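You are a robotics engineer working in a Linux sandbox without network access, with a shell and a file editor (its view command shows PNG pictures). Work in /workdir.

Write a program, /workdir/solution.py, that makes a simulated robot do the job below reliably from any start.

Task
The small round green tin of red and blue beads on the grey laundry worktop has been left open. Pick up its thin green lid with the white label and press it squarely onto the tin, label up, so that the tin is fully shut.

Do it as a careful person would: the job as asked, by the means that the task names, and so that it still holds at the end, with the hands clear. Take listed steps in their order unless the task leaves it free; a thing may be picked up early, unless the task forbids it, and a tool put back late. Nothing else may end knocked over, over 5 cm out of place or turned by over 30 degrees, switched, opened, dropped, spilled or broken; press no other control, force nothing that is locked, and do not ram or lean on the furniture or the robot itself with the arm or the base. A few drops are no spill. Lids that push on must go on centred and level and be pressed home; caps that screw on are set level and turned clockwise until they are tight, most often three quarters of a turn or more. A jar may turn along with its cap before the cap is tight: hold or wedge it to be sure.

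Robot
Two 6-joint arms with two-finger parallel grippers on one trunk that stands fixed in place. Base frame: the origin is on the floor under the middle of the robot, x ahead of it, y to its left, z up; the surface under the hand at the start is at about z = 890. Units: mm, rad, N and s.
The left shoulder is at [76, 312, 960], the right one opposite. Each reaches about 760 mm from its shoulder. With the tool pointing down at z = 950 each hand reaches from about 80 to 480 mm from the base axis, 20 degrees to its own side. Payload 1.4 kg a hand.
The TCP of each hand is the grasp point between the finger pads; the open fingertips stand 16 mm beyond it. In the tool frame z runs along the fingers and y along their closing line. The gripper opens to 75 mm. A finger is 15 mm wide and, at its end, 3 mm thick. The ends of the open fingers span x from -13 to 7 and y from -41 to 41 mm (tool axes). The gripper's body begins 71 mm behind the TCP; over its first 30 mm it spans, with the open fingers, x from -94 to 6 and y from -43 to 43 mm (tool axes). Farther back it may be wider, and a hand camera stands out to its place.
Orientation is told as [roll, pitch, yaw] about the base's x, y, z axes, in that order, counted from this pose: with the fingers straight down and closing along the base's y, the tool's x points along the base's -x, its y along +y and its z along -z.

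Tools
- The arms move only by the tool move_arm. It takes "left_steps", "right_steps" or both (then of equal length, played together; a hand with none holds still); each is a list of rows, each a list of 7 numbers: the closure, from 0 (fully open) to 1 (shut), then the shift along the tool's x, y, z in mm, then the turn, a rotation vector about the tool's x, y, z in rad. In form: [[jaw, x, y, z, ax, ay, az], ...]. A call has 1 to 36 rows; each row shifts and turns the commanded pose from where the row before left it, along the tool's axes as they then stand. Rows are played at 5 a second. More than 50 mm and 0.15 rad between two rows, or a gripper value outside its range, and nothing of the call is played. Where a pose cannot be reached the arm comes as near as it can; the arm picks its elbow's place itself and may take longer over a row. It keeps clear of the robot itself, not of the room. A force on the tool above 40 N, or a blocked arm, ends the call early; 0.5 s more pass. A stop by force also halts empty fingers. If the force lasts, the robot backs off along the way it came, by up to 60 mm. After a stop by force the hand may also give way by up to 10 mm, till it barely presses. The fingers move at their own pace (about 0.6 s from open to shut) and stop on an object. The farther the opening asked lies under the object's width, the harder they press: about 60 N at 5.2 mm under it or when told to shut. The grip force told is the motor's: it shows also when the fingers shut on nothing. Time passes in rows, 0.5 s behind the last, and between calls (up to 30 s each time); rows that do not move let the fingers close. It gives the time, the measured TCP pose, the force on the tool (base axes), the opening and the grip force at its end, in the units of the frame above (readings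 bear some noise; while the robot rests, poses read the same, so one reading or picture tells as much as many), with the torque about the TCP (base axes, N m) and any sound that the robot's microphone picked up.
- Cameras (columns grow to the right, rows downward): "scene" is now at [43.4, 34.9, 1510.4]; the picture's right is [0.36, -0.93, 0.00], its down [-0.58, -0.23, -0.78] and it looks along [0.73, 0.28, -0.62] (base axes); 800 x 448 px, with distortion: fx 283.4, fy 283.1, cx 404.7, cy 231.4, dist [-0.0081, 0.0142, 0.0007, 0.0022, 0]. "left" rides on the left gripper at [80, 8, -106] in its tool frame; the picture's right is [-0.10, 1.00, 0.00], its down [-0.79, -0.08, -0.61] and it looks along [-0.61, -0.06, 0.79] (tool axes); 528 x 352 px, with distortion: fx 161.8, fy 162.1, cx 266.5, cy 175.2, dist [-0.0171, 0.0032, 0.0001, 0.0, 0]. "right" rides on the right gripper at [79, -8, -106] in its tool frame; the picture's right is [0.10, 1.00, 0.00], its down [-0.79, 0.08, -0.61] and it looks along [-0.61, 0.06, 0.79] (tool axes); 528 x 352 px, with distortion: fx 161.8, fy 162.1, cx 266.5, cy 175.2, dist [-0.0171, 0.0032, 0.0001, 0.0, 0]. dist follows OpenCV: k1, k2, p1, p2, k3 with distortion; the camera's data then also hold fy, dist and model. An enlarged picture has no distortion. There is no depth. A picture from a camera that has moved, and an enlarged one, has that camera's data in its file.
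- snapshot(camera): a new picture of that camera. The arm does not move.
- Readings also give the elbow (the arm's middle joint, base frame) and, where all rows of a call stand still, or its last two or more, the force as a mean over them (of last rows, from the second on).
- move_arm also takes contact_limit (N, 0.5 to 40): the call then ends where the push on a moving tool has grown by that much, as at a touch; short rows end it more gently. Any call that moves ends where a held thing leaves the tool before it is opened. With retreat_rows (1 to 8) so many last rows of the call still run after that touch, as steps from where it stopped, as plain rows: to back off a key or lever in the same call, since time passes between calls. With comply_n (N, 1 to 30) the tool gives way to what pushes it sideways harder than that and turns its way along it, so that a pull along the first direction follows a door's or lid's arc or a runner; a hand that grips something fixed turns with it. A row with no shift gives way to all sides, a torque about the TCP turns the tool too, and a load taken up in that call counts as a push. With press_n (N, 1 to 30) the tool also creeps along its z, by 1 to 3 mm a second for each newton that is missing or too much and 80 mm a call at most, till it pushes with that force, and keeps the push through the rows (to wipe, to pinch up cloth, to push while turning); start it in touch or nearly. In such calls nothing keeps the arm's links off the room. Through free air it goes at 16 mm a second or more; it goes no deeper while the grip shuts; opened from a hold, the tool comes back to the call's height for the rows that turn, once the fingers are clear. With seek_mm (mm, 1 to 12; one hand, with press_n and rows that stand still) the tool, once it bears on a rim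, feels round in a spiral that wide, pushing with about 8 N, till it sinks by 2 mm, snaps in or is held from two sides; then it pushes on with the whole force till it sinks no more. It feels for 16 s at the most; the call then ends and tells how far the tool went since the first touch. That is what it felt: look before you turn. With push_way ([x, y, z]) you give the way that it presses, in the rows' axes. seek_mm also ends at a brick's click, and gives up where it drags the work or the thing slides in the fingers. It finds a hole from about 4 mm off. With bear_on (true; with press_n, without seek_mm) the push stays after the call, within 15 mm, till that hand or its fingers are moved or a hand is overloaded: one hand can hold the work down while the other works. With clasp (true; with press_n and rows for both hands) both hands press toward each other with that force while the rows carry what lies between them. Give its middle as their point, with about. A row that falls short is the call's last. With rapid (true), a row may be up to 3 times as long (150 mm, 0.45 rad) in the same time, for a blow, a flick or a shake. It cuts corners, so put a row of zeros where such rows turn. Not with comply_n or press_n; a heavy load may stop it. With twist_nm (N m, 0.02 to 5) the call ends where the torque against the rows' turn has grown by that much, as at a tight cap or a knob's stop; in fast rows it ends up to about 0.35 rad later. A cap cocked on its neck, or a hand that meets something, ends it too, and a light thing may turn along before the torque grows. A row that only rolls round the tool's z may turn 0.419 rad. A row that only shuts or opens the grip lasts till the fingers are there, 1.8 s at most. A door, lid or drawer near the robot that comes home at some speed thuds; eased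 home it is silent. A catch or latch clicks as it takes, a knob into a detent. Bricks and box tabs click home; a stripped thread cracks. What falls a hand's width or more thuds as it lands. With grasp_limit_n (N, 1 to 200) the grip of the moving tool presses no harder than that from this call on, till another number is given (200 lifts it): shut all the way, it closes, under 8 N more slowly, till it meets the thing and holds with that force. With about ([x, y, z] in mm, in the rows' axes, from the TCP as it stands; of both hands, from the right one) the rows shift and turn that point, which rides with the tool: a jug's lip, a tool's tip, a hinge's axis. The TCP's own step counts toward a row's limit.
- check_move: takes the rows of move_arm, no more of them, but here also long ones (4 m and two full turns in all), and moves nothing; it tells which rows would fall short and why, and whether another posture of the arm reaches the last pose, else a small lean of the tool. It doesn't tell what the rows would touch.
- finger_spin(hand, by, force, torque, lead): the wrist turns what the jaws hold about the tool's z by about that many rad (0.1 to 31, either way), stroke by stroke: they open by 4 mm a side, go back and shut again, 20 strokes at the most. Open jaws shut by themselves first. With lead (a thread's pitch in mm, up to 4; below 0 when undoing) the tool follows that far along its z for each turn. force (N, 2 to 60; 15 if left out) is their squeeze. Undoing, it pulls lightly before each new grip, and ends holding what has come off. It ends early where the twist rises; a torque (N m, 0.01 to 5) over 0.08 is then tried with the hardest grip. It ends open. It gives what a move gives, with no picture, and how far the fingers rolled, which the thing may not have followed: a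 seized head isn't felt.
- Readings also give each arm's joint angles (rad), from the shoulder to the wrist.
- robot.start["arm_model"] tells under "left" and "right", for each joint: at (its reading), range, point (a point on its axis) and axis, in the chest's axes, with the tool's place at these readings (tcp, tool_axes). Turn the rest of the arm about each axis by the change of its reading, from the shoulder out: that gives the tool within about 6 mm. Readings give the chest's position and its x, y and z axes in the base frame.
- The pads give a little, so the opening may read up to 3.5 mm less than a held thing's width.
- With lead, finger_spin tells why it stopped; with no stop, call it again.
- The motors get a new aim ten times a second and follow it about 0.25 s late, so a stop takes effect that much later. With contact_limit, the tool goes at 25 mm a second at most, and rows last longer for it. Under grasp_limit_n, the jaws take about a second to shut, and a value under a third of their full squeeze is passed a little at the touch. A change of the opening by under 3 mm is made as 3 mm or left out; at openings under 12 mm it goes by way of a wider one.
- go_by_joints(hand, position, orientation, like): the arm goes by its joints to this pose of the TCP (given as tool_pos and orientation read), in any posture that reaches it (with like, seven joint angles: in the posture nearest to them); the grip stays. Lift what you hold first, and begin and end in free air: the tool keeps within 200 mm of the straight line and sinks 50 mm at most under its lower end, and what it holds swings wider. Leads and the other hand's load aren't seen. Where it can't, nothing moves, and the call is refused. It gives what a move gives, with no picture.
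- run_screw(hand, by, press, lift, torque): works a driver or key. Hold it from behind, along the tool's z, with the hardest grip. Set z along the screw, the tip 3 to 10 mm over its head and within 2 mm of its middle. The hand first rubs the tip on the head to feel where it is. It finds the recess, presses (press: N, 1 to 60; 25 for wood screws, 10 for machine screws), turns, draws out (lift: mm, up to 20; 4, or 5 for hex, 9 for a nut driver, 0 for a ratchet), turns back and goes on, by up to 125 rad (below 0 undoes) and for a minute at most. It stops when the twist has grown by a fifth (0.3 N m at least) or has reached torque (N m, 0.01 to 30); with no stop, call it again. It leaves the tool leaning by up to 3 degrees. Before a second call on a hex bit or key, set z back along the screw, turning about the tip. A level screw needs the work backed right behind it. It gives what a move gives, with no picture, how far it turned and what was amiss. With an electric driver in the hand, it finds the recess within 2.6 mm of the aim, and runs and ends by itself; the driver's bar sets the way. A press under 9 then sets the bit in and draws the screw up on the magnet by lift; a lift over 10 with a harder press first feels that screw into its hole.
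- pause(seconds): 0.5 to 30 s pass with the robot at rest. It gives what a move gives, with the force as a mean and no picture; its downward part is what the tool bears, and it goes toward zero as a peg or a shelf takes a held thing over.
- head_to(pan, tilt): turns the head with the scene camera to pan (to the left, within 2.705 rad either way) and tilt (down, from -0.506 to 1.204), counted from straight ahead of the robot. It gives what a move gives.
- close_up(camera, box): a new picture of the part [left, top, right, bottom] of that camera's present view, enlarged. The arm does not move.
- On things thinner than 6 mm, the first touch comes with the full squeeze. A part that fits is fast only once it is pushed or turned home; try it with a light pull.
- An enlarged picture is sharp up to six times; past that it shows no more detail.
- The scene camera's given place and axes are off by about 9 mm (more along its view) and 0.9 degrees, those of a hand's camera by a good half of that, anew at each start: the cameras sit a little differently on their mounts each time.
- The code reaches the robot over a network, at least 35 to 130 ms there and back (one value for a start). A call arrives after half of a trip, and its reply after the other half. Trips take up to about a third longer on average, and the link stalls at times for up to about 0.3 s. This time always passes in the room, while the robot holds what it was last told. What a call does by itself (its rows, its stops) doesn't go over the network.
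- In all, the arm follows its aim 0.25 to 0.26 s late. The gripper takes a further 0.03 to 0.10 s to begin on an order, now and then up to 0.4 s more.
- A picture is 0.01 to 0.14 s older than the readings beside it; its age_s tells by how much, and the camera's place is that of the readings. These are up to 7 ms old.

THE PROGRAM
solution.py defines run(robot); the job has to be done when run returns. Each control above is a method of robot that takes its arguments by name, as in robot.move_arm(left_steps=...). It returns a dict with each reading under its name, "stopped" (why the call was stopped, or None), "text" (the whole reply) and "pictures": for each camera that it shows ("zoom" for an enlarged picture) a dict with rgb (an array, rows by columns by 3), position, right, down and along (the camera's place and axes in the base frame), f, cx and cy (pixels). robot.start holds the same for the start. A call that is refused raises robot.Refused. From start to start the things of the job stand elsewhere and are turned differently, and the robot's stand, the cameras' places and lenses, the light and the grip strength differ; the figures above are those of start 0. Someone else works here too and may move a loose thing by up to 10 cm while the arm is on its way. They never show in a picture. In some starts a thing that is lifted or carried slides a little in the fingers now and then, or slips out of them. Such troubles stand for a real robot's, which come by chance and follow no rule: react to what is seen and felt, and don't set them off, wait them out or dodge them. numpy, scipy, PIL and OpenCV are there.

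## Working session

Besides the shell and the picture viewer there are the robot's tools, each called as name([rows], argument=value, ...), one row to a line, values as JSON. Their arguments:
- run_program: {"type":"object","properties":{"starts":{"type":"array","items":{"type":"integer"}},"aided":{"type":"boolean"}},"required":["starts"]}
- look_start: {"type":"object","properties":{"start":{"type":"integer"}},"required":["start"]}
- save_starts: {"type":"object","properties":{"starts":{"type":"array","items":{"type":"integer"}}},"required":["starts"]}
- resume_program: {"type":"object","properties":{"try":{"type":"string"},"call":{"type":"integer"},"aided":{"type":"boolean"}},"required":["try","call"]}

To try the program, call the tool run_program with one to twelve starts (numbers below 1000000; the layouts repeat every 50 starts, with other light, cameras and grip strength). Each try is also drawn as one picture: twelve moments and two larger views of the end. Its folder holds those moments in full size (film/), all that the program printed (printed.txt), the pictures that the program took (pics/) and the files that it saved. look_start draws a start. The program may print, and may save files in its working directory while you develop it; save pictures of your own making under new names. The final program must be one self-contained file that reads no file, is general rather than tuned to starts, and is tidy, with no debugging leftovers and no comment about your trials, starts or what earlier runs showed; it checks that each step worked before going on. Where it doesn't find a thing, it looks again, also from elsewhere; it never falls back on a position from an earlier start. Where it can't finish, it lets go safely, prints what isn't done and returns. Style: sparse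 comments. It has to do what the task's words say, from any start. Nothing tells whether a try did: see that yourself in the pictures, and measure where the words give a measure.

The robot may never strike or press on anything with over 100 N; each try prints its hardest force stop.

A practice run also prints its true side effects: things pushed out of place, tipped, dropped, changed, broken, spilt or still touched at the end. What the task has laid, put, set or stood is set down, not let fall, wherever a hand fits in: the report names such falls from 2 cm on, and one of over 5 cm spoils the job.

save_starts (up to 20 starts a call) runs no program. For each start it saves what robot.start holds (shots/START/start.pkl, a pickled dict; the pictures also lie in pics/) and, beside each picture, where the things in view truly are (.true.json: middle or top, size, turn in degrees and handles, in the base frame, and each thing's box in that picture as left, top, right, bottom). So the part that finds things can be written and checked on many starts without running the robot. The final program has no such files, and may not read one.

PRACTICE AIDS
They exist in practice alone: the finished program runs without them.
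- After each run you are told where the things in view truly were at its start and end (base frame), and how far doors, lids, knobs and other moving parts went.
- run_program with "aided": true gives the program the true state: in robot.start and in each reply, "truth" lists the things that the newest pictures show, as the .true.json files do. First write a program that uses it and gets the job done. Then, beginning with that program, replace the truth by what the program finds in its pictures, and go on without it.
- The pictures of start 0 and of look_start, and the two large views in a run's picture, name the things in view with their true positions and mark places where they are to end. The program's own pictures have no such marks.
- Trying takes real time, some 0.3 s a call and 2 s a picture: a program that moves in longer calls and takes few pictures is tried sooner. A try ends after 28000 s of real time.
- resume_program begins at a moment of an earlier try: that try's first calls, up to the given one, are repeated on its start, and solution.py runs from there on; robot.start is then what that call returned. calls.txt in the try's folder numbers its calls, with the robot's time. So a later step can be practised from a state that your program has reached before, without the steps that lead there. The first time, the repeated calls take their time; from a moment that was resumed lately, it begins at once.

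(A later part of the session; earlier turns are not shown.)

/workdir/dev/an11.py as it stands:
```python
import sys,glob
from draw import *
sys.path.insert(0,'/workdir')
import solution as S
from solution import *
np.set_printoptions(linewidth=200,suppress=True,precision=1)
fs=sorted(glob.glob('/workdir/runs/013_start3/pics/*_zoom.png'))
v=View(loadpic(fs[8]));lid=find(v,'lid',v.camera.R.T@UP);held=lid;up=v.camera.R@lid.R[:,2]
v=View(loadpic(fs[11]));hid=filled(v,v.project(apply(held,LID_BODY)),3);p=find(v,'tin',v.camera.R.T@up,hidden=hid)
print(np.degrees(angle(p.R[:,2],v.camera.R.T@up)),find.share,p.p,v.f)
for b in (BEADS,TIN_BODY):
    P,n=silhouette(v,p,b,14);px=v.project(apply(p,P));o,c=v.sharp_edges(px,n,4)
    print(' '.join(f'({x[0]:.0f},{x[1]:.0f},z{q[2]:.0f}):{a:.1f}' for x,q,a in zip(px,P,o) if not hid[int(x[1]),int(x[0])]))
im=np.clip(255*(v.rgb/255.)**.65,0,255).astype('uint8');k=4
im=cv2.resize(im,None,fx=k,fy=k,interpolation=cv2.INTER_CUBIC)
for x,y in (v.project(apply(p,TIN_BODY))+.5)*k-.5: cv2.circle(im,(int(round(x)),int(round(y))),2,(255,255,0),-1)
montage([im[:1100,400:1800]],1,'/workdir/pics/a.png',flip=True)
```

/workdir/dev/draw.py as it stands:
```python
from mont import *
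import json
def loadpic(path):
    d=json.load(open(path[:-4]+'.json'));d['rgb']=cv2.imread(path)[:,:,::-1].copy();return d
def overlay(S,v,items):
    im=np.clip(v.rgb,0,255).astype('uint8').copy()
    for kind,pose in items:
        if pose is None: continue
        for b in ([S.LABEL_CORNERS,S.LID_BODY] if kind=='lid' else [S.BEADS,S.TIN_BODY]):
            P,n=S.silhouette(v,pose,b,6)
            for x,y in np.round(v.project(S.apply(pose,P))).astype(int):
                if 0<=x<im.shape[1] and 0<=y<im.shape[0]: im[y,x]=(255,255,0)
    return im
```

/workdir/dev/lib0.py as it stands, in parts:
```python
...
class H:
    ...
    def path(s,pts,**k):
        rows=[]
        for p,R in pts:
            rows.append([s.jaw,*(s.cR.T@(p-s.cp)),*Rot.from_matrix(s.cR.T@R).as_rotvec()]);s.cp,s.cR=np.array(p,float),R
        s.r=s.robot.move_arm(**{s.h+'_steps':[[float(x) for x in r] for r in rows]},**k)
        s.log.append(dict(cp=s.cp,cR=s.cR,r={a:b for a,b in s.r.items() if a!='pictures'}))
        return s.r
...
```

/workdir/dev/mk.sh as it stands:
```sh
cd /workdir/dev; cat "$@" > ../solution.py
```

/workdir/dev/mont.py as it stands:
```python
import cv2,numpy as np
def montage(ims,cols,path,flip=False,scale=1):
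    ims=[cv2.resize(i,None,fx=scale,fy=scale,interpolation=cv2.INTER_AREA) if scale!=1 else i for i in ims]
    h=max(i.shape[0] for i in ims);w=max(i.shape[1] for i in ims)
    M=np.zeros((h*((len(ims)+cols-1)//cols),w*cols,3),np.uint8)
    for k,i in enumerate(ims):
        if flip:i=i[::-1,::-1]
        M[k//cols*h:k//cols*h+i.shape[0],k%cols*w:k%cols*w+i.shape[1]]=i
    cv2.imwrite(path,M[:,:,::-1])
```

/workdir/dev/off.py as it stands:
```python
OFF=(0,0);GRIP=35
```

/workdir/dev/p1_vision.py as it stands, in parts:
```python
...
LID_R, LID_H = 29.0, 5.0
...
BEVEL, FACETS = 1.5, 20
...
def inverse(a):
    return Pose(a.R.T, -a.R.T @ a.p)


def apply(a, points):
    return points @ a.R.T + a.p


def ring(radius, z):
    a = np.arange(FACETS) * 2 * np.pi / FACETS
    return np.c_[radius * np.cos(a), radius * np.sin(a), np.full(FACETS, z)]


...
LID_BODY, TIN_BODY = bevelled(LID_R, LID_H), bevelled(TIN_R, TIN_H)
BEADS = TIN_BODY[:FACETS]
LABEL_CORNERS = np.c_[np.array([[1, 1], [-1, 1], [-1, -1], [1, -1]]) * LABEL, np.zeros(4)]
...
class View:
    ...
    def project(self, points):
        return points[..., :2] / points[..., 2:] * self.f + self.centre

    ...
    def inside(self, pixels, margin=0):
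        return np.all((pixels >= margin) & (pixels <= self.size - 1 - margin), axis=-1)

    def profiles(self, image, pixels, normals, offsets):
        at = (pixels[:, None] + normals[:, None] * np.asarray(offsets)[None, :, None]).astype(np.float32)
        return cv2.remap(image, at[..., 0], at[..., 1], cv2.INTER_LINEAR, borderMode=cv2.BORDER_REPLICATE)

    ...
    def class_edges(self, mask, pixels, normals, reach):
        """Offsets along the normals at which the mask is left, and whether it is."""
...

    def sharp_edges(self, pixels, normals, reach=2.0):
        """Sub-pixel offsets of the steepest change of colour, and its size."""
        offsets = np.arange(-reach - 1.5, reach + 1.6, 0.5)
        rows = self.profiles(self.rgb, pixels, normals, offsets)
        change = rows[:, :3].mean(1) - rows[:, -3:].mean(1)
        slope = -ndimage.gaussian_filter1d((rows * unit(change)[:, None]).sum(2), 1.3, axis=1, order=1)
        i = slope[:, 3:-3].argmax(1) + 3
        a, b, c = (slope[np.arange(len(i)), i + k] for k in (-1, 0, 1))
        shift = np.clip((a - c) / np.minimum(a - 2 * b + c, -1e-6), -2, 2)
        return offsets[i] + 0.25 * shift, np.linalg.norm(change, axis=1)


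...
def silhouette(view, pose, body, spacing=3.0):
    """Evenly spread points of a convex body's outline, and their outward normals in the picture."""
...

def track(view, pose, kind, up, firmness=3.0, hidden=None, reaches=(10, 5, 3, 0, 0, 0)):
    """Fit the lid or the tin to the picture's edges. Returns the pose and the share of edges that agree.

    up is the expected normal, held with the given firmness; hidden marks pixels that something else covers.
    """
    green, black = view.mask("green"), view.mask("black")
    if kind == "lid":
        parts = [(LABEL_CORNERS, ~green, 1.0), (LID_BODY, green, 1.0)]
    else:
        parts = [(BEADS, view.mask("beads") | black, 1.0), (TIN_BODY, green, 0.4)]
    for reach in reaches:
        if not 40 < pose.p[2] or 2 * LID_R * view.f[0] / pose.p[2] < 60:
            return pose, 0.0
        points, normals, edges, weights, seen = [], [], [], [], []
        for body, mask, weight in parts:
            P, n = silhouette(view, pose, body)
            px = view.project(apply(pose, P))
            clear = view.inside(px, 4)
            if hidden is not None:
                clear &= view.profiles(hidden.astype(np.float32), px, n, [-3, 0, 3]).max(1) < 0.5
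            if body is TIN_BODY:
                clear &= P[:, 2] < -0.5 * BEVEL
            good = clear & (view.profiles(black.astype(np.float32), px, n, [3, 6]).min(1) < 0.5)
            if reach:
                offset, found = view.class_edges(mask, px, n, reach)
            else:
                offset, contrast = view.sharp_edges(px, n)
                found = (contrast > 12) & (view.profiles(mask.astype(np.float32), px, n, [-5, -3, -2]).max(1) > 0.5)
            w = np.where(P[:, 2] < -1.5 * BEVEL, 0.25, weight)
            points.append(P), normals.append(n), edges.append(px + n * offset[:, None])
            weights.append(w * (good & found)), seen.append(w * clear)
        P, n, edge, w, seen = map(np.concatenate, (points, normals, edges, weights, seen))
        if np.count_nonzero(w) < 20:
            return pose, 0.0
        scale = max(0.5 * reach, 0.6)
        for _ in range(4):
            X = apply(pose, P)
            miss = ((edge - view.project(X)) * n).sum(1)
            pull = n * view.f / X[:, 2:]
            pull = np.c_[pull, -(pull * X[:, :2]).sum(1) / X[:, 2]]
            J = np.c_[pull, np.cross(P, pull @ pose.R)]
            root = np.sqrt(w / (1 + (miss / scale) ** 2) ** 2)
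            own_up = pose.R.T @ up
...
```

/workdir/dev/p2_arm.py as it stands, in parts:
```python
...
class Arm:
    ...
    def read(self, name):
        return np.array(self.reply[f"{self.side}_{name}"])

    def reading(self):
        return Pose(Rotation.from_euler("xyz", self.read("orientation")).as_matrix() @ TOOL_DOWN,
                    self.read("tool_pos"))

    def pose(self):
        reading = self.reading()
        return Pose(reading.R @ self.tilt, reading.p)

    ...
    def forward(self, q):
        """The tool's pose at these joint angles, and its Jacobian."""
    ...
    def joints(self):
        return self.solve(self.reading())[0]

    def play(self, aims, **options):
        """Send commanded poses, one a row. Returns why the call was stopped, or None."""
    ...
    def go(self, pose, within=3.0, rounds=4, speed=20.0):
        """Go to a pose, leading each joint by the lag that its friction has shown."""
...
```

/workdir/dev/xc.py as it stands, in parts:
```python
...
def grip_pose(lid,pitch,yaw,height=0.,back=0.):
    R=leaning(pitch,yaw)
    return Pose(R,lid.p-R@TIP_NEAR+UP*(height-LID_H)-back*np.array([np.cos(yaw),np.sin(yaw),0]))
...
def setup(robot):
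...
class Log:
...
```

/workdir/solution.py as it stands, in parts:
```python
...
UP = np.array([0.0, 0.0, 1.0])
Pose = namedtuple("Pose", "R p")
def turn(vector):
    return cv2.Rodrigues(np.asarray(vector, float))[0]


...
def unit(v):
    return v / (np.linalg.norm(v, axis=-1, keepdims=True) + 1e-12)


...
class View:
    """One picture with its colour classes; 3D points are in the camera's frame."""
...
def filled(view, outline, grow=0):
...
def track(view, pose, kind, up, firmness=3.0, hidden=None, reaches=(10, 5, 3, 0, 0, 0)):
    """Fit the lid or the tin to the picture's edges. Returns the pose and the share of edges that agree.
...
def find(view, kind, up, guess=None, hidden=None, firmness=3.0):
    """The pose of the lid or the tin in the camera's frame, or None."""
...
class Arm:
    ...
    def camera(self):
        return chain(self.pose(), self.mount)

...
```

View /workdir/pics/a.png

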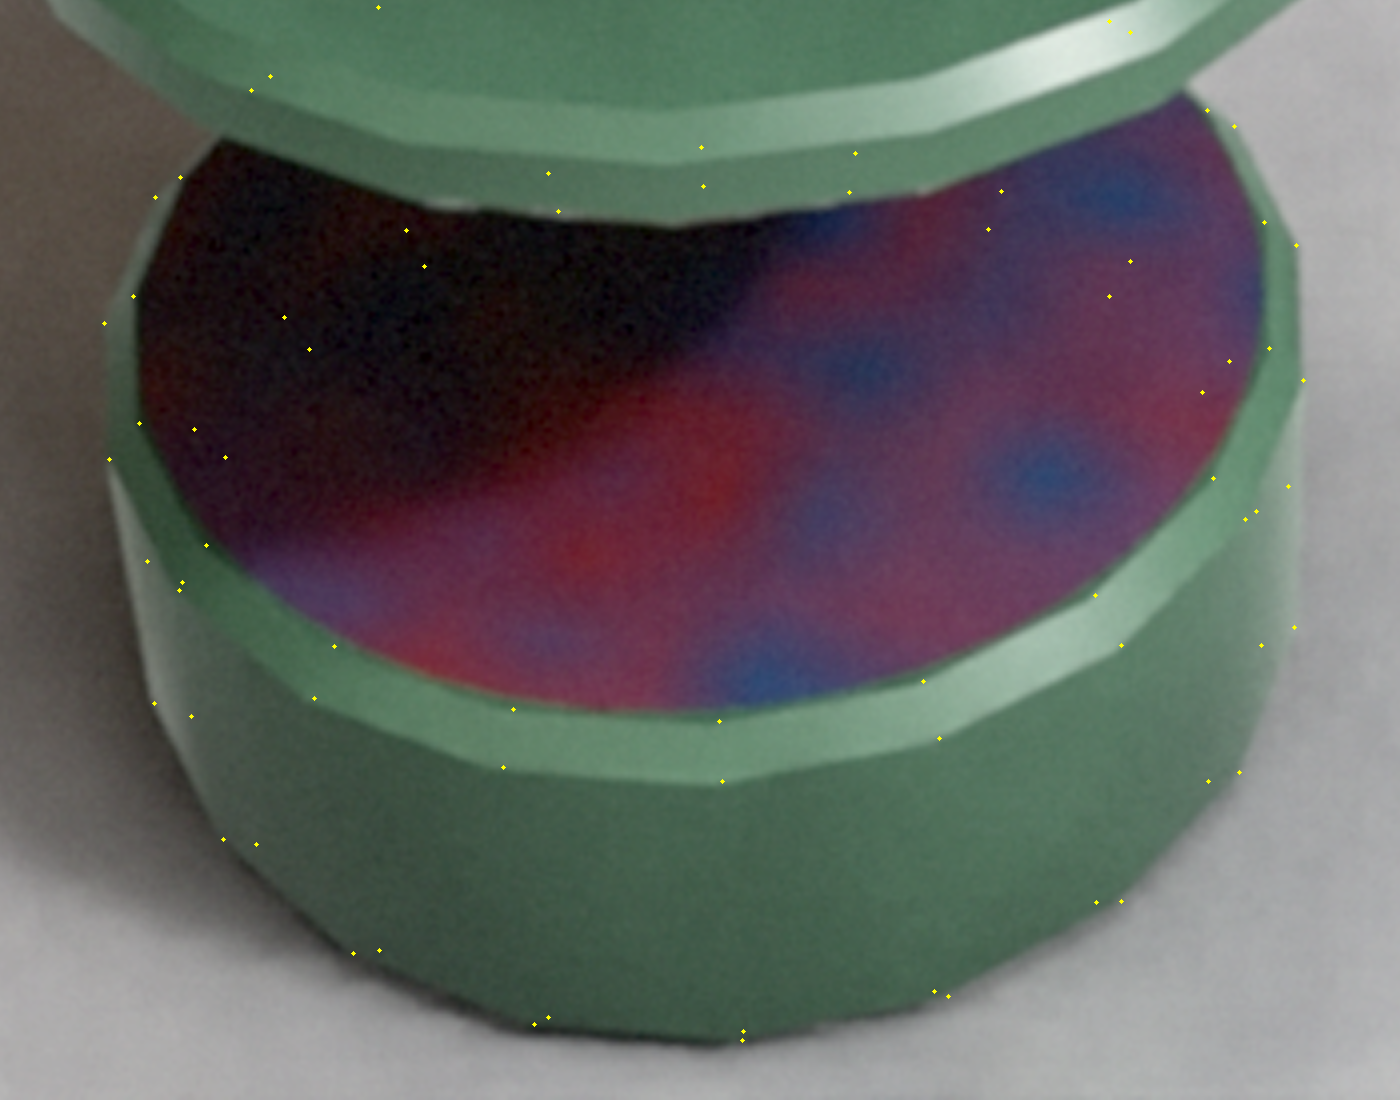

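```bash
cd /workdir/dev; python - <<'EOF'
s=open('p1_vision.py').read()
s=s.replace('''def ring(radius, z):
    a = np.arange(FACETS) * 2 * np.pi / FACETS
    return np.c_[radius * np.cos(a), radius * np.sin(a), np.full(FACETS, z)]
''','''def ring(radius, z, n=FACETS):
    a = np.arange(n) * 2 * np.pi / n
    return np.c_[radius * np.cos(a), radius * np.sin(a), np.full(n, z)]
''')
s=s.replace("BEADS = TIN_BODY[:FACETS]","BEADS = ring(25.8, 0.2, 60)")
s=s.replace('''    def sharp_edges(self, pixels, normals, reach=2.0):
        """Sub-pixel offsets of the steepest change of colour, and its size."""
        offsets = np.arange(-reach - 1.5, reach + 1.6, 0.5)
        rows = self.profiles(self.rgb, pixels, normals, offsets)
''','''    def sharp_edges(self, pixels, normals, reach=2.0, hue_only=False):
        """Sub-pixel offsets of the steepest change of colour, and its size."""
        offsets = np.arange(-reach - 1.5, reach + 1.6, 0.5)
        along = normals[:, ::-1] * [1, -1]
        rows = sum(self.profiles(self.rgb, pixels + k * along, normals, offsets) for k in (-1, 0, 1)) / 3
        rows = np.where(np.reshape(hue_only, (-1, 1, 1)), rows @ np.array([[-0.6], [1.0], [-0.4]]), rows)
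''')
i=s.index("    green, black = view.mask(\"green\"), view.mask(\"black\")");j=s.index("        P, n, edge, w, seen = map")
s=s[:i]+'''    green, black = view.mask("green"), view.mask("black")
    face, face_mask, body = (LABEL_CORNERS, ~green, LID_BODY) if kind == "lid" else (BEADS, view.mask("beads") | black, TIN_BODY)
    crease = body[FACETS:2 * FACETS]
    for reach in reaches:
        if not 40 < pose.p[2] or 2 * LID_R * view.f[0] / pose.p[2] < 60:
            return pose, 0.0
        eye = inverse(pose).p
        points, normals, edges, weights, seen = [], [], [], [], []
        for part, mask in [(face, face_mask), (body, green)] + ([] if reach else [(crease, green)]):
            P, n = silhouette(view, pose, part)
            px = view.project(apply(pose, P))
            clear = view.inside(px, 4)
            if hidden is not None:
                clear &= view.profiles(hidden.astype(np.float32), px, n, [-3, 0, 3]).max(1) < 0.5
            if part is TIN_BODY:
                clear &= P[:, 2] < -0.5 * BEVEL
            if part is crease:
                clear &= (P * (eye - P))[:, :2].sum(1) > 0
            foot = P[:, 2] < body[-1, 2] + 1.01 * BEVEL
            wall = (P[:, 2] < -1.01 * BEVEL) & ~foot
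            good = clear & (view.profiles(black.astype(np.float32), px, n, [3, 6]).min(1) < 0.5)
            if reach:
                offset, found = view.class_edges(mask, px, n, reach)
            else:
                offset, contrast = view.sharp_edges(px, n, hue_only=foot)
                found = (contrast > 8) & (view.profiles(mask.astype(np.float32), px, n, [-5, -3, -2]).max(1) > 0.5)
            w = np.select([wall, foot], [0.15, 0.4], 1.0)
            points.append(P), normals.append(n), edges.append(px + n * offset[:, None])
            weights.append(w * (good & found)), seen.append(w * clear)
'''+s[j:]
s=s.replace("reaches=(10, 5, 3, 0, 0, 0)","reaches=(10, 5, 3, 0, 0, 0, 0)")
open('p1_vision.py','w').write(s)
EOF
sh mk.sh p1_vision.py p2_arm.py; python an10.py; sed -i 's/for b in (BEADS,TIN_BODY):/for b in (BEADS,TIN_BODY[20:40],TIN_BODY):/; s/v.sharp_edges(px,n,4)/v.sharp_edges(px,n,2,P[:,2]<-16)/' an11.py; python an11.py
```

```text
[450.8 -58.  916.7] 0.7135466303607896
10 h 26.4 [0.75, 0.61, 0.65] ray -0.2 rest [ 1.   1.2 -0.2] yaw 8.2
12 h 20.0 [0.78, 0.65, 0.71] ray -0.3 rest [1.2 1.2 0.1] yaw 8.2
14 h 7.7 [0.86, 0.86, 0.88] ray -1.3 rest [ 1.9  2.2 -0.5] yaw 8.1
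16 h 4.9 [0.89, 0.89, 0.88] ray -1.3 rest [ 2.2  2.3 -0.3] yaw 8.4
18 h 6.6 [0.87, 0.88, 0.87] ray -0.9 rest [ 1.7  2.2 -0.8] yaw 8.3
20 h 3.1 [0.83, 0.85, 0.84] ray -1.4 rest [ 1.2  1.8 -0.9] yaw 8.7
22 h 1.2 [0.73, 0.71, 0.68] ray -1.3 rest [ 1.5  2.3 -1.2] yaw 8.5
24 h 0.8 [0.73, 0.71, 0.65] ray -1.6 rest [ 1.2  2.5 -1.8] yaw 8.5
26 h 13.0 [0.84, 0.81, 0.84] ray -0.8 rest [ 0.9  1.4 -0.7] yaw 7.7
28 h 9.1 [0.9, 0.89, 0.9] ray -1.1 rest [0.3 0.2 0. ] yaw 8.2
30 h 5.7 [0.87, 0.87, 0.86] ray -1.4 rest [ 0.3  0.4 -0.1] yaw 8.1
32 h 7.2 [0.89, 0.89, 0.87] ray -1.3 rest [ 2.   1.9 -0.1] yaw 8.3
34 h 7.5 [0.89, 0.88, 0.88] ray -0.7 rest [ 0.9  2.1 -1.4] yaw 8.2
36 h 0.9 [0.77, 0.77, 0.74] ray -1.6 rest [ 1.6  2.4 -1.2] yaw 8.7
38 h 0.9 [0.74, 0.77, 0.74] ray -1.6 rest [ 0.8  2.3 -1.9] yaw 8.6
40 h 14.0 [0.86, 0.84, 0.87] ray -1.0 rest [ 1.   1.6 -0.8] yaw 8.2
42 h 11.7 [0.86, 0.86, 0.87] ray -1.2 rest [0.4 0.3 0.1] yaw 7.8
44 h 9.2 [0.89, 0.88, 0.89] ray -0.9 rest [ 0.3  0.3 -0. ] yaw 8.1
46 h 3.3 [0.87, 0.88, 0.89] ray -1.2 rest [ 0.4  0.5 -0.2] yaw 7.9
48 h 2.5 [0.84, 0.87, 0.83] ray -1.3 rest [ 0.9  1.1 -0.3] yaw 8.6
50 h 1.1 [0.77, 0.76, 0.77] ray -1.5 rest [ 0.5  1.  -0.7] yaw 8.3
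52 h 1.2 [0.81, 0.82, 0.81] ray -1.0 rest [-0.   1.3 -1.7] yaw 8.3
54 h 12.4 [0.86, 0.85, 0.85] ray -1.3 rest [0.4 0.3 0.1] yaw 8.1
56 h 11.4 [0.87, 0.89, 0.89] ray -1.3 rest [ 0.1  0.2 -0.1] yaw 8.4
58 h 7.4 [0.89, 0.89, 0.88] ray -1.0 rest [ 0.4  0.5 -0.2] yaw 8.0
60 h 5.5 [0.87, 0.88, 0.88] ray -1.5 rest [ 1.1  1.2 -0.1] yaw 8.4
62 h 3.5 [0.81, 0.82, 0.81] ray -2.0 rest [ 2.2  2.1 -0. ] yaw 8.6
64 h -1.4 [0.69, 0.67, 0.68] ray -4.8 rest [ 1.9  2.1 -0.4] yaw 8.5
66 h -1.8 [0.65, 0.65, 0.65] ray -4.9 rest [ 1.8  2.4 -0.9] yaw 8.7
68 h 18.4 [0.85, 0.81, 0.86] ray -0.6 rest [ 1.8  2.2 -0.5] yaw 8.1
1.0179190594191456 0.7533316880552814 [  0.6 -41.  149.6] [816.2 816.2]
(412,213,z0):-1.4 (407,226,z0):-0.9 (399,238,z0):-1.8 (146,245,z0):0.3 (139,233,z0):-1.2 (134,220,z0):0.4 (132,206,z0):-0.8 (133,191,z0):0.5 (136,178,z0):0.2 (142,165,z0):-0.2 (150,153,z0):1.2 (159,142,z0):-0.3 (170,132,z0):0.3 (181,124,z0):1.1 (193,117,z0):-0.2 (206,110,z0):-0.1 (219,105,z0):1.3 (233,101,z0):0.3 (247,98,z0):-0.0 (261,96,z0):0.4 (275,95,z0):1.3 (289,95,z0):0.1 (303,96,z0):-0.2 (318,98,z0):1.0 (331,101,z0):-2.0 (345,105,z0):-1.8 (358,110,z0):-1.8 (371,117,z0):-2.0 (382,125,z0):-1.6 (393,134,z0):0.9 (402,145,z0):0.4 (409,157,z0):-0.2 (414,171,z0):0.8 (416,185,z0):-0.8 (416,199,z0):0.3
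(410,227,z-2):-0.3 (400,237,z-2):-2.3 (147,249,z-2):-1.9 (138,239,z-2):-0.2 (132,226,z-2):-0.1 (125,213,z-2):-0.0 (125,200,z-2):0.2 (124,185,z-2):0.0 (127,172,z-2):0.3 (132,159,z-2):0.5 (138,146,z-2):0.9 (147,135,z-2):-0.0 (157,126,z-2):0.2 (167,115,z-2):0.1 (179,108,z-2):-0.1 (191,101,z-2):-0.1 (204,95,z-2):-0.2 (216,89,z-2):-0.5 (230,86,z-2):-0.1 (244,83,z-2):-0.3 (258,81,z-2):-0.1 (272,78,z-2):-0.1 (286,79,z-2):0.1 (300,80,z-2):0.1 (314,81,z-2):-0.1 (328,83,z-2):0.0 (341,88,z-2):0.3 (355,93,z-2):0.5 (368,98,z-2):0.2 (379,105,z-2):0.4 (390,114,z-2):0.3 (401,123,z-2):0.4 (409,134,z-2):0.3 (416,147,z-2):0.3 (422,159,z-2):-0.4 (423,173,z-2):-0.4 (423,187,z-2):-0.4 (421,201,z-2):0.0 (415,214,z-2):0.2
(423,195,z-2):0.2 (417,208,z-2):0.1 (412,221,z-2):0.3 (404,233,z-2):-2.2 (151,253,z-2):-1.7 (141,243,z-2):-0.5 (134,231,z-2):-0.1 (128,218,z-2):-0.0 (125,205,z-2):0.2 (124,191,z-2):0.1 (124,176,z-2):-0.9 (124,162,z-5):-1.9 (125,148,z-9):-2.5 (125,134,z-12):-1.7 (126,120,z-16):-1.5 (130,107,z-16):-0.2 (135,94,z-16):-0.0 (140,80,z-16):-0.4 (150,70,z-16):-0.5 (159,60,z-16):-0.6 (169,49,z-16):-0.7 (181,42,z-16):-0.8 (194,36,z-16):-0.4 (206,29,z-16):-0.5 (219,23,z-16):-0.5 (233,21,z-16):-0.2 (247,18,z-16):-0.8 (261,15,z-16):-0.5 (275,15,z-16):-0.3 (289,16,z-16):-0.2 (303,17,z-16):-0.2 (317,18,z-16):0.2 (330,24,z-16):-0.3 (344,29,z-16):-0.1 (357,34,z-16):0.0 (368,42,z-16):1.4 (379,52,z-16):0.4 (389,61,z-16):0.9 (398,72,z-16):1.3 (404,85,z-16):0.7 (410,98,z-16):1.1 (413,111,z-14):0.8 (416,124,z-10):0.7 (418,138,z-7):0.7 (421,152,z-3):0.8 (423,167,z-2):-0.0 (423,181,z-2):-0.3
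```

```bash
cd /workdir/dev; cat > an12.py <<'EOF'
import sys,glob
from draw import *
sys.path.insert(0,'/workdir')
import solution as S
from solution import *
np.set_printoptions(linewidth=200,suppress=True,precision=1)
ims=[]
for run,idx in (('011_start3',range(-22,0,2)),('012_start3',list(range(-28,0,2))+[-1])):
  fs=sorted(glob.glob(f'/workdir/runs/{run}/pics/*_zoom.png'))
  for i in idx:
    v=View(loadpic(fs[i]));lid=find(v,'lid',v.camera.R.T@UP);s0=find.share;hid=filled(v,v.project(apply(lid,LID_BODY)),3)
    res=[]
    for y in (0,6,12):
      for d in (-3,0,3):
        p,sh=track(v,Pose(lid.R@turn([0,0,np.radians(y)]),lid.p-6*lid.R[:,2]+d*unit(lid.p)),'tin',lid.R[:,2],10,hid);res.append((sh,p))
    sh,p=max(res,key=lambda x:x[0]);n=lid.R[:,2];vv=unit(np.cross(n,lid.p));M=np.array([np.cross(vv,n),vv,n])
    print(run,i,round(s0,2),round(sh,2),M@(lid.p-p.p),np.degrees(M@p.R[:,2])[:2],'spread',np.array([(M@(lid.p-r[1].p))[0] for r in res]))
    if i in (-22,-8,-1,-2): ims.append(overlay(S,v,[('tin',p),('lid',lid)]))
montage(ims,3,'/workdir/pics/a.png',flip=True)
EOF
python an12.py
```

```text
011_start3 -22 0.83 0.82 [-2.4  0.   8.8] [-0.4 -0.1] spread [-2.5 -2.5 -2.5 -2.4 -2.4 -2.4 -2.8 -2.7 -2.5]
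011_start3 -20 0.83 0.88 [-2.3  0.2  9.6] [-0.9  0.1] spread [-2.3 -2.3 -2.3 -2.2 -2.2 -2.2 -3.2 -3.3 -3.3]
011_start3 -18 0.84 0.82 [-3.8  0.  10.3] [-0.4  0. ] spread [-3.8 -3.8 -3.8 -3.9 -3.9 -3.9 -3.6 -3.8 -3.6]
011_start3 -16 0.85 0.83 [-4.1  0.1 10.4] [-0.4  0.1] spread [-4.1 -4.1 -4.1 -4.2 -4.2 -4.1 -3.6 -3.6 -3.7]
011_start3 -14 0.84 0.82 [-3.9  0.2 10.1] [-0.3 -0. ] spread [-3.9 -3.8 -3.9 -3.8 -3.8 -3.8 -3.5 -3.4 -3.4]
011_start3 -12 0.84 0.88 [-3.5  0.2  9.6] [-0.2  0. ] spread [-3.6 -3.4 -3.5 -3.6 -3.6 -3.6 -3.5 -3.5 -3.5]
011_start3 -10 0.83 0.88 [-3.4  0.3  9.3] [-0.2 -0. ] spread [-3.5 -3.5 -3.4 -3.4 -3.4 -3.4 -3.7 -3.6 -3.8]
011_start3 -8 0.84 0.86 [-3.5  0.3  9.2] [-0.2 -0.1] spread [-3.7 -3.6 -3.5 -3.7 -3.7 -3.6 -3.3 -2.9 -3.4]
011_start3 -6 0.83 0.84 [-3.1  0.3  8.7] [-0.1  0. ] spread [-3.1 -3.3 -3.4 -3.1 -3.1 -3.1 -3.3 -0.9 -1.5]
011_start3 -4 0.83 0.79 [-2.  -0.   6.9] [-0.2  0.1] spread [-2.9 -1.6  5.6 -2.  -2.7 -3.4 -2.2 -1.9 -1.8]
011_start3 -2 0.84 0.84 [-2.3  0.1  7.4] [-0.1  0. ] spread [-2.2 -2.3 -2.1 -2.2 -2.4  5.  43.8 26.8 11.9]
012_start3 -28 0.82 0.74 [-2.1  0.   8.2] [-0.4 -0.1] spread [-2.1 -2.2 -2.1 -2.2 -2.2 -2.2 -1.9 -1.9 -1.9]
012_start3 -26 0.82 0.76 [-2.5 -0.   8.3] [-0.4 -0.1] spread [-2.5 -2.5 -2.5 -2.4 -2.4 -2.4 -2.4 -2.4 -2.7]
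012_start3 -24 0.82 0.78 [-3.6 -0.1  9.1] [-0.2 -0.1] spread [-3.8 -3.7 -3.7 -3.6 -3.6 -3.6 -3.7 -3.6 -3.6]
012_start3 -22 0.82 0.8 [-3.3 -0.1  8.7] [-0.2  0. ] spread [-3.3 -3.3 -3.3 -3.3 -3.3 -3.3 -2.9 -3.2 -3.1]
012_start3 -20 0.82 0.8 [-3.4 -0.1  8.7] [-0.2  0.1] spread [-3.5 -3.5 -3.5 -3.6 -3.5 -3.6 -3.4 -3.2 -3.4]
012_start3 -18 0.83 0.81 [-3.1 -0.2  8.5] [-0.2 -0.1] spread [-3.1 -3.1 -3.1 -3.1 -3.1 -3.1 -3.1 -3.1 -3.1]
012_start3 -16 0.82 0.81 [-3.3 -0.3  8.5] [-0.2  0.1] spread [-3.4 -3.4 -3.3 -3.3 -3.3 -3.3 -3.2 -3.4 -3.4]
012_start3 -14 0.81 0.78 [-3.5 -0.3  8.7] [-0.1  0.1] spread [-3.5 -3.6 -3.6 -3.5 -3.5 -3.5 -3.4 -3.5 -3.3]
012_start3 -12 0.81 0.77 [-3.4 -0.   8.4] [-0.1  0. ] spread [-3.5 -3.5 -3.5 -3.5 -3.5 -3.4 -3.4 -3.4 -3.4]
012_start3 -10 0.81 0.83 [-3.9  0.1  8.2] [ 0.  -0.1] spread [-3.5 -3.6 -3.6 -3.8 -3.9 -3.6 -3.3 -3.5 -3.4]
012_start3 -8 0.82 0.85 [-3.3  0.3  7.7] [-0.1  0. ] spread [ -3.8  -2.   -1.8  -3.4  -3.3  -3.4  -3.3 -42.3  -3.3]
012_start3 -6 0.81 0.74 [-3.6  0.   8. ] [ 0.1 -0. ] spread [-3.6 -3.5 -3.5 -3.6 -3.6 -3.6 -3.5 -3.5 -3.6]
012_start3 -4 0.82 0.76 [-2.8  0.1  7.3] [-0.2  0. ] spread [-2.6 -2.6 -2.7 -2.8 -2.6 -2.7 -2.6 -2.4 -2.6]
012_start3 -2 0.83 0.86 [-3.3 -0.   7.7] [-0.1 -0. ] spread [-3.4 -3.4 -3.3 -3.2 -3.3 -3.4 -3.2 -3.2 -3. ]
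012_start3 -1 0.86 0.86 [-3.3  0.2  8. ] [-0.3 -0. ] spread [-3.4 -3.4 -3.3 -3.8 -3.8 -3.8 -3.4 -3.5 -3.4]
```

View /workdir/pics/a.png

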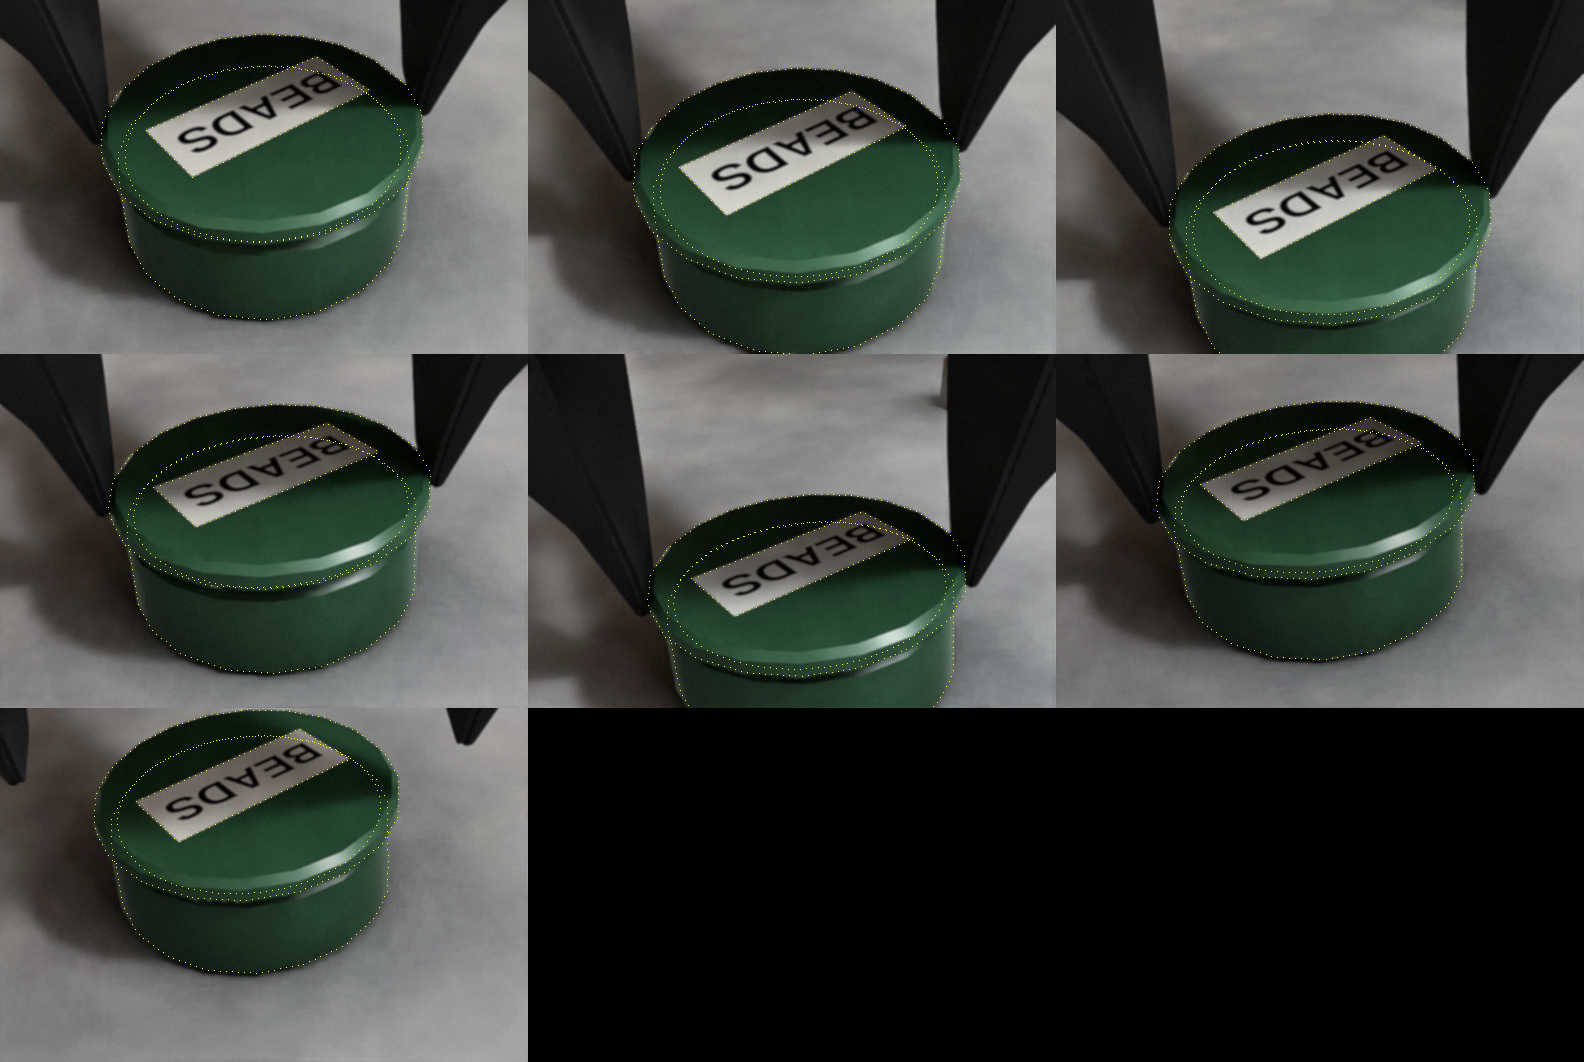

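```bash
cd /workdir/dev; cat > x5.py <<'EOF'
def run(robot):
    robot=Log(robot)
    arm,lid,tin,pitch,head=setup(robot)
    arm.go(grip_pose(lid,pitch,head(lid),50,0),2,3)
    q0=arm.joints();cmd=q0+(arm.lag_up+arm.lag_down)/2
    rng=np.random.default_rng(0)
    out=np.array([.015,-.05,.04,.04,.035,.03])
    for name,shape in (('step',[1,1,1,0]),('lin3',[1,1,1,.67,.33,0]),('cos5',[1,1,1,.9,.65,.35,.1,0]),('lin8',[1,1,1]+list(np.linspace(1,0,9)[1:])),('shake',[.7,-.6,.5,-.42,.35,-.28,.22,-.17,.12,-.08,.04,0]),('shake2',[.7,.7,-.6,-.6,.5,.5,-.42,-.42,.35,.35,-.28,-.28,.22,.22,-.17,-.17,.12,.12,-.08,-.08,0])):
        E=[];P=[]
        for k in range(10):
            c=cmd+rng.uniform(-.004,.004,6)
            arm.play([arm.forward(c+out*s)[0] for s in shape]);arm.reply=robot.pause(seconds=.5)
            E.append((arm.joints()-c)*1000);t=arm.forward(c)[0];P.append(turn(-UP*head(lid))@(arm.reading().p-t.p))
        print(name,'mean',np.mean(E,0),'std',np.std(E,0),'P',np.mean(P,0),np.std(P,0))
    print('_'*1900)
EOF
sh mk.sh p1_vision.py p2_arm.py off.py xc.py x5.py
```

```text
(no output)
```

run_program(starts=[4,3], aided=true)

```text
start 4: the program ran to its end; ended at 239 s after 132 calls; force stops 0; side effects: none; picture: runs/015_start4/film.png
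truly, at the start (base frame, mm): small notions tin middle [628.0, 6.0, 899.0], turned 97.0 degrees; thimble middle [517.0, -200.0, 900.0], turned 90.0 degrees; sock middle [547.0, 395.0, 895.0], its own corners (two of the hem, then the upper outer ends) [[699.0, 513.0, 899.0], [497.0, 470.0, 892.0], [432.0, 232.0, 893.0], [511.0, 218.0, 894.0]], the middle of its top edge [576.0, 438.0, 892.0], 100% lying open; laundry capsule middle [795.0, -183.0, 898.0], turned 151.0 degrees; laundry capsule middle [793.0, -122.0, 899.0], turned 131.0 degrees; washing machine program dial middle [296.0, -95.0, 776.0], turned to -0.0 degrees (shut 0.0, open 315.0); notions tin lid middle [470.0, 70.0, 892.0], turned 90.0 degrees; laundry capsule middle [800.0, -57.0, 898.0], turned 111.0 degrees; laundry capsule middle [793.0, 0.0, 899.0], turned 90.0 degrees
truly, at the end (base frame, mm): small notions tin middle [628.0, 6.0, 899.0], turned 97.0 degrees; notions tin lid middle [470.0, 70.0, 892.0], turned 90.0 degrees; thimble middle [517.0, -200.0, 900.0], turned 90.0 degrees; washing machine soap drawer middle [387.0, 86.0, 770.0], slid to 0.0 (shut 0.0, open 200.0); washing machine program dial middle [296.0, -95.0, 776.0], turned to -0.0 degrees (shut 0.0, open 315.0); sock middle [547.0, 395.0, 895.0], its own corners (two of the hem, then the upper outer ends) [[699.0, 513.0, 899.0], [497.0, 470.0, 892.0], [432.0, 232.0, 893.0], [511.0, 218.0, 894.0]], the middle of its top edge [576.0, 438.0, 892.0], 100% lying open; washing machine power button middle [304.0, -250.0, 760.0], slid to -0.0 (shut 0.0, open 2.0); washing machine start button middle [304.0, -355.0, 760.0], slid to -0.0 (shut 0.0, open 2.0); laundry capsule middle [793.0, 0.0, 899.0], turned 90.0 degrees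; laundry capsule middle [795.0, -183.0, 898.0], turned 151.0 degrees; washer water valve middle [795.0, 120.0, 1078.0], turned to 0.0 degrees (shut 0.0, open 90.0); laundry capsule middle [800.0, -57.0, 898.0], turned 111.0 degrees; laundry capsule middle [793.0, -122.0, 899.0], turned 131.0 degrees
truly, parts that move: washing machine program dial turns from 0 (shut) to 315 (open) degrees: -0 at the start, -0 to -0 on the way, -0 at the end; washing machine soap drawer slides from 0 (shut) to 200 (open) mm: 0 at the start, 0 to 0 on the way, 0 at the end; washer water valve turns from 0 (shut) to 90 (open) degrees: 0 at the start, 0 to 0 on the way, 0 at the end; washing machine power button slides from 0 (shut) to 2 (open) mm: -0 at the start, -0 to -0 on the way, -0 at the end; washing machine start button slides from 0 (shut) to 2 (open) mm: -0 at the start, -0 to -0 on the way, -0 at the end
7  4.6] std [2.7 2.3 5.9 6.2 3.1 2.3] P [-3.7 -1.3  0.5] [0.7 1.  0.8]
lin3 mean [ 2.9 -4.8  4.9  9.4  4.   4.4] std [1.6 3.2 4.  5.1 2.  2.5] P [-3.2 -0.8 -0.8] [0.9 0.7 0.3]
cos5 mean [ 5.6 -5.1  7.   7.4  6.7  6.1] std [1.7 2.5 3.6 3.9 2.5 2.1] P [-3.4 -1.7 -1.2] [0.7 0.5 1. ]
lin8 mean [ 5.6 -6.8  8.1  4.1  7.1  7. ] std [1.8 1.9 2.7 4.  1.7 2.3] P [-2.9 -1.7 -0.4] [0.9 0.7 0.9]
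shake mean [ 0.1  3.8  0.3  2.4 -2.2 -1.3] std [0.9 4.8 5.6 3.5 1.1 1.8] P [-0.6 -0.3 -2.1] [0.8 0.3 0.9]
shake2 mean [ 0.1  5.5 -0.2  2.  -0.7 -2.1] std [1.7 2.2 3.5 3.2 1.8 2.6] P [-0.4 -0.1 -2.6] [0.8 0.7 0.8]
____________________________________________________________________________________________________________________________________________________________________________________________________________________________________________________________________________________________________________________________________________________________________________________________________________________________________________________________________________________________________________________________________________________________________________________________________________________________________________________________________________________________________________________________________________________________________________________________________________________________________________________________________________________________________________________________________________________________________________________________________________________________________________________________________________________________________________________________________________________________________________________________________________________________________________________________________________________________________________________________________________________________________________________________________________________________________________________________________________________________________________________________________________________________________________________________________________________________________________________________________________________________________________________________________________________________________________________________________________________________________________________________________________________________________________________________________________________________________________

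start 3: the program ran to its end; ended at 236 s after 131 calls; force stops 0; side effects: none; picture: runs/015_start3/film.png
truly, at the start (base frame, mm): small notions tin middle [454.0, -51.0, 899.0], turned -153.0 degrees; thimble middle [517.0, -200.0, 900.0], turned 90.0 degrees; sock middle [547.0, 395.0, 895.0], its own corners (two of the hem, then the upper outer ends) [[699.0, 513.0, 899.0], [497.0, 470.0, 892.0], [432.0, 232.0, 893.0], [511.0, 218.0, 894.0]], the middle of its top edge [576.0, 438.0, 892.0], 100% lying open; notions tin lid middle [470.0, 70.0, 892.0], turned 90.0 degrees; washing machine power button middle [304.0, -250.0, 760.0], slid to -0.0 (shut 0.0, open 2.0); washing machine start button middle [304.0, -355.0, 760.0], slid to -0.0 (shut 0.0, open 2.0); washing machine soap drawer middle [387.0, 86.0, 770.0], slid to 0.0 (shut 0.0, open 200.0); laundry capsule middle [795.0, -183.0, 898.0], turned 151.0 degrees; laundry capsule middle [793.0, -122.0, 899.0], turned 131.0 degrees; washing machine program dial middle [296.0, -95.0, 776.0], turned to -0.0 degrees (shut 0.0, open 315.0); laundry capsule middle [800.0, -57.0, 898.0], turned 111.0 degrees; laundry capsule middle [793.0, 0.0, 899.0], turned 90.0 degrees
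truly, at the end (base frame, mm): small notions tin middle [454.0, -51.0, 899.0], turned -153.0 degrees; notions tin lid middle [470.0, 70.0, 892.0], turned 90.0 degrees; thimble middle [517.0, -200.0, 900.0], turned 90.0 degrees; washing machine soap drawer middle [387.0, 86.0, 770.0], slid to 0.0 (shut 0.0, open 200.0); washing machine program dial middle [296.0, -95.0, 776.0], turned to -0.0 degrees (shut 0.0, open 315.0); sock middle [547.0, 395.0, 895.0], its own corners (two of the hem, then the upper outer ends) [[699.0, 513.0, 899.0], [497.0, 470.0, 892.0], [432.0, 232.0, 893.0], [511.0, 218.0, 894.0]], the middle of its top edge [576.0, 438.0, 892.0], 100% lying open; washing machine power button middle [304.0, -250.0, 760.0], slid to -0.0 (shut 0.0, open 2.0); washing machine start button middle [304.0, -355.0, 760.0], slid to -0.0 (shut 0.0, open 2.0); laundry capsule middle [793.0, 0.0, 899.0], turned 90.0 degrees; laundry capsule middle [795.0, -183.0, 898.0], turned 151.0 degrees; washer water valve middle [795.0, 120.0, 1078.0], turned to 0.0 degrees (shut 0.0, open 90.0); laundry capsule middle [800.0, -57.0, 898.0], turned 111.0 degrees; laundry capsule middle [793.0, -122.0, 899.0], turned 131.0 degrees
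truly, parts that move: washing machine power button slides from 0 (shut) to 2 (open) mm: -0 at the start, -0 to -0 on the way, -0 at the end; washing machine start button slides from 0 (shut) to 2 (open) mm: -0 at the start, -0 to -0 on the way, -0 at the end; washing machine soap drawer slides from 0 (shut) to 200 (open) mm: 0 at the start, 0 to 0 on the way, 0 at the end; washing machine program dial turns from 0 (shut) to 315 (open) degrees: -0 at the start, -0 to -0 on the way, -0 at the end; washer water valve turns from 0 (shut) to 90 (open) degrees: 0 at the start, 0 to 0 on the way, 0 at the end
] std [0.8 3.2 4.6 3.3 2.3 2.3] P [-2.6 -1.7  2.8] [0.5 0.4 0.6]
lin3 mean [  4.4 -10.9   7.9   3.8   6.7   4.9] std [0.6 2.  4.3 2.7 1.9 2.4] P [-2.8 -1.2  1.9] [0.8 0.3 1.1]
cos5 mean [ 3.3 -6.9  4.4  7.1  7.8  6. ] std [1.3 1.2 2.2 2.7 1.7 1.9] P [-2.7 -0.5  1. ] [0.4 0.5 0.6]
lin8 mean [ 2.7 -7.7  5.   3.3  7.3  4.6] std [0.8 1.9 3.6 3.8 1.9 1.8] P [-2.  -0.3  1.5] [0.9 0.3 0.8]
shake mean [ 0.1  3.   3.8 -1.9  1.   0.7] std [0.8 2.5 2.8 2.6 2.  1.7] P [-0.4  0.1 -2.4] [0.3 0.3 1. ]
shake2 mean [-0.2 -1.9 10.5 -7.4  0.1  0.8] std [0.9 1.1 4.7 3.7 2.6 1.3] P [-0.7  0.1 -2. ] [0.4 0.5 1.1]
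____________________________________________________________________________________________________________________________________________________________________________________________________________________________________________________________________________________________________________________________________________________________________________________________________________________________________________________________________________________________________________________________________________________________________________________________________________________________________________________________________________________________________________________________________________________________________________________________________________________________________________________________________________________________________________________________________________________________________________________________________________________________________________________________________________________________________________________________________________________________________________________________________________________________________________________________________________________________________________________________________________________________________________________________________________________________________________________________________________________________________________________________________________________________________________________________________________________________________________________________________________________________________________________________________________________________________________________________________________________________________________________________________________________________________________________________________________________________________________
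```

```bash
cd /workdir; cat runs/015_start4/printed.txt runs/016_start3/printed.txt | grep -v '^___\|^left\|^right\|^chest' | cut -c1-900
```

```text
(np.float64(639.577985862553), 'left') 43.23955241390066
mount [-2.1  2.   5.9] 0.49
step mean [ 4.1 -9.5  7.4  8.4  4.7  4.6] std [2.7 2.3 5.9 6.2 3.1 2.3] P [-3.7 -1.3  0.5] [0.7 1.  0.8]
lin3 mean [ 2.9 -4.8  4.9  9.4  4.   4.4] std [1.6 3.2 4.  5.1 2.  2.5] P [-3.2 -0.8 -0.8] [0.9 0.7 0.3]
cos5 mean [ 5.6 -5.1  7.   7.4  6.7  6.1] std [1.7 2.5 3.6 3.9 2.5 2.1] P [-3.4 -1.7 -1.2] [0.7 0.5 1. ]
lin8 mean [ 5.6 -6.8  8.1  4.1  7.1  7. ] std [1.8 1.9 2.7 4.  1.7 2.3] P [-2.9 -1.7 -0.4] [0.9 0.7 0.9]
shake mean [ 0.1  3.8  0.3  2.4 -2.2 -1.3] std [0.9 4.8 5.6 3.5 1.1 1.8] P [-0.6 -0.3 -2.1] [0.8 0.3 0.9]
shake2 mean [ 0.1  5.5 -0.2  2.  -0.7 -2.1] std [1.7 2.2 3.5 3.2 1.8 2.6] P [-0.4 -0.1 -2.6] [0.8 0.7 0.8]cat: runs/016_start3/printed.txt: No such file or directory
```

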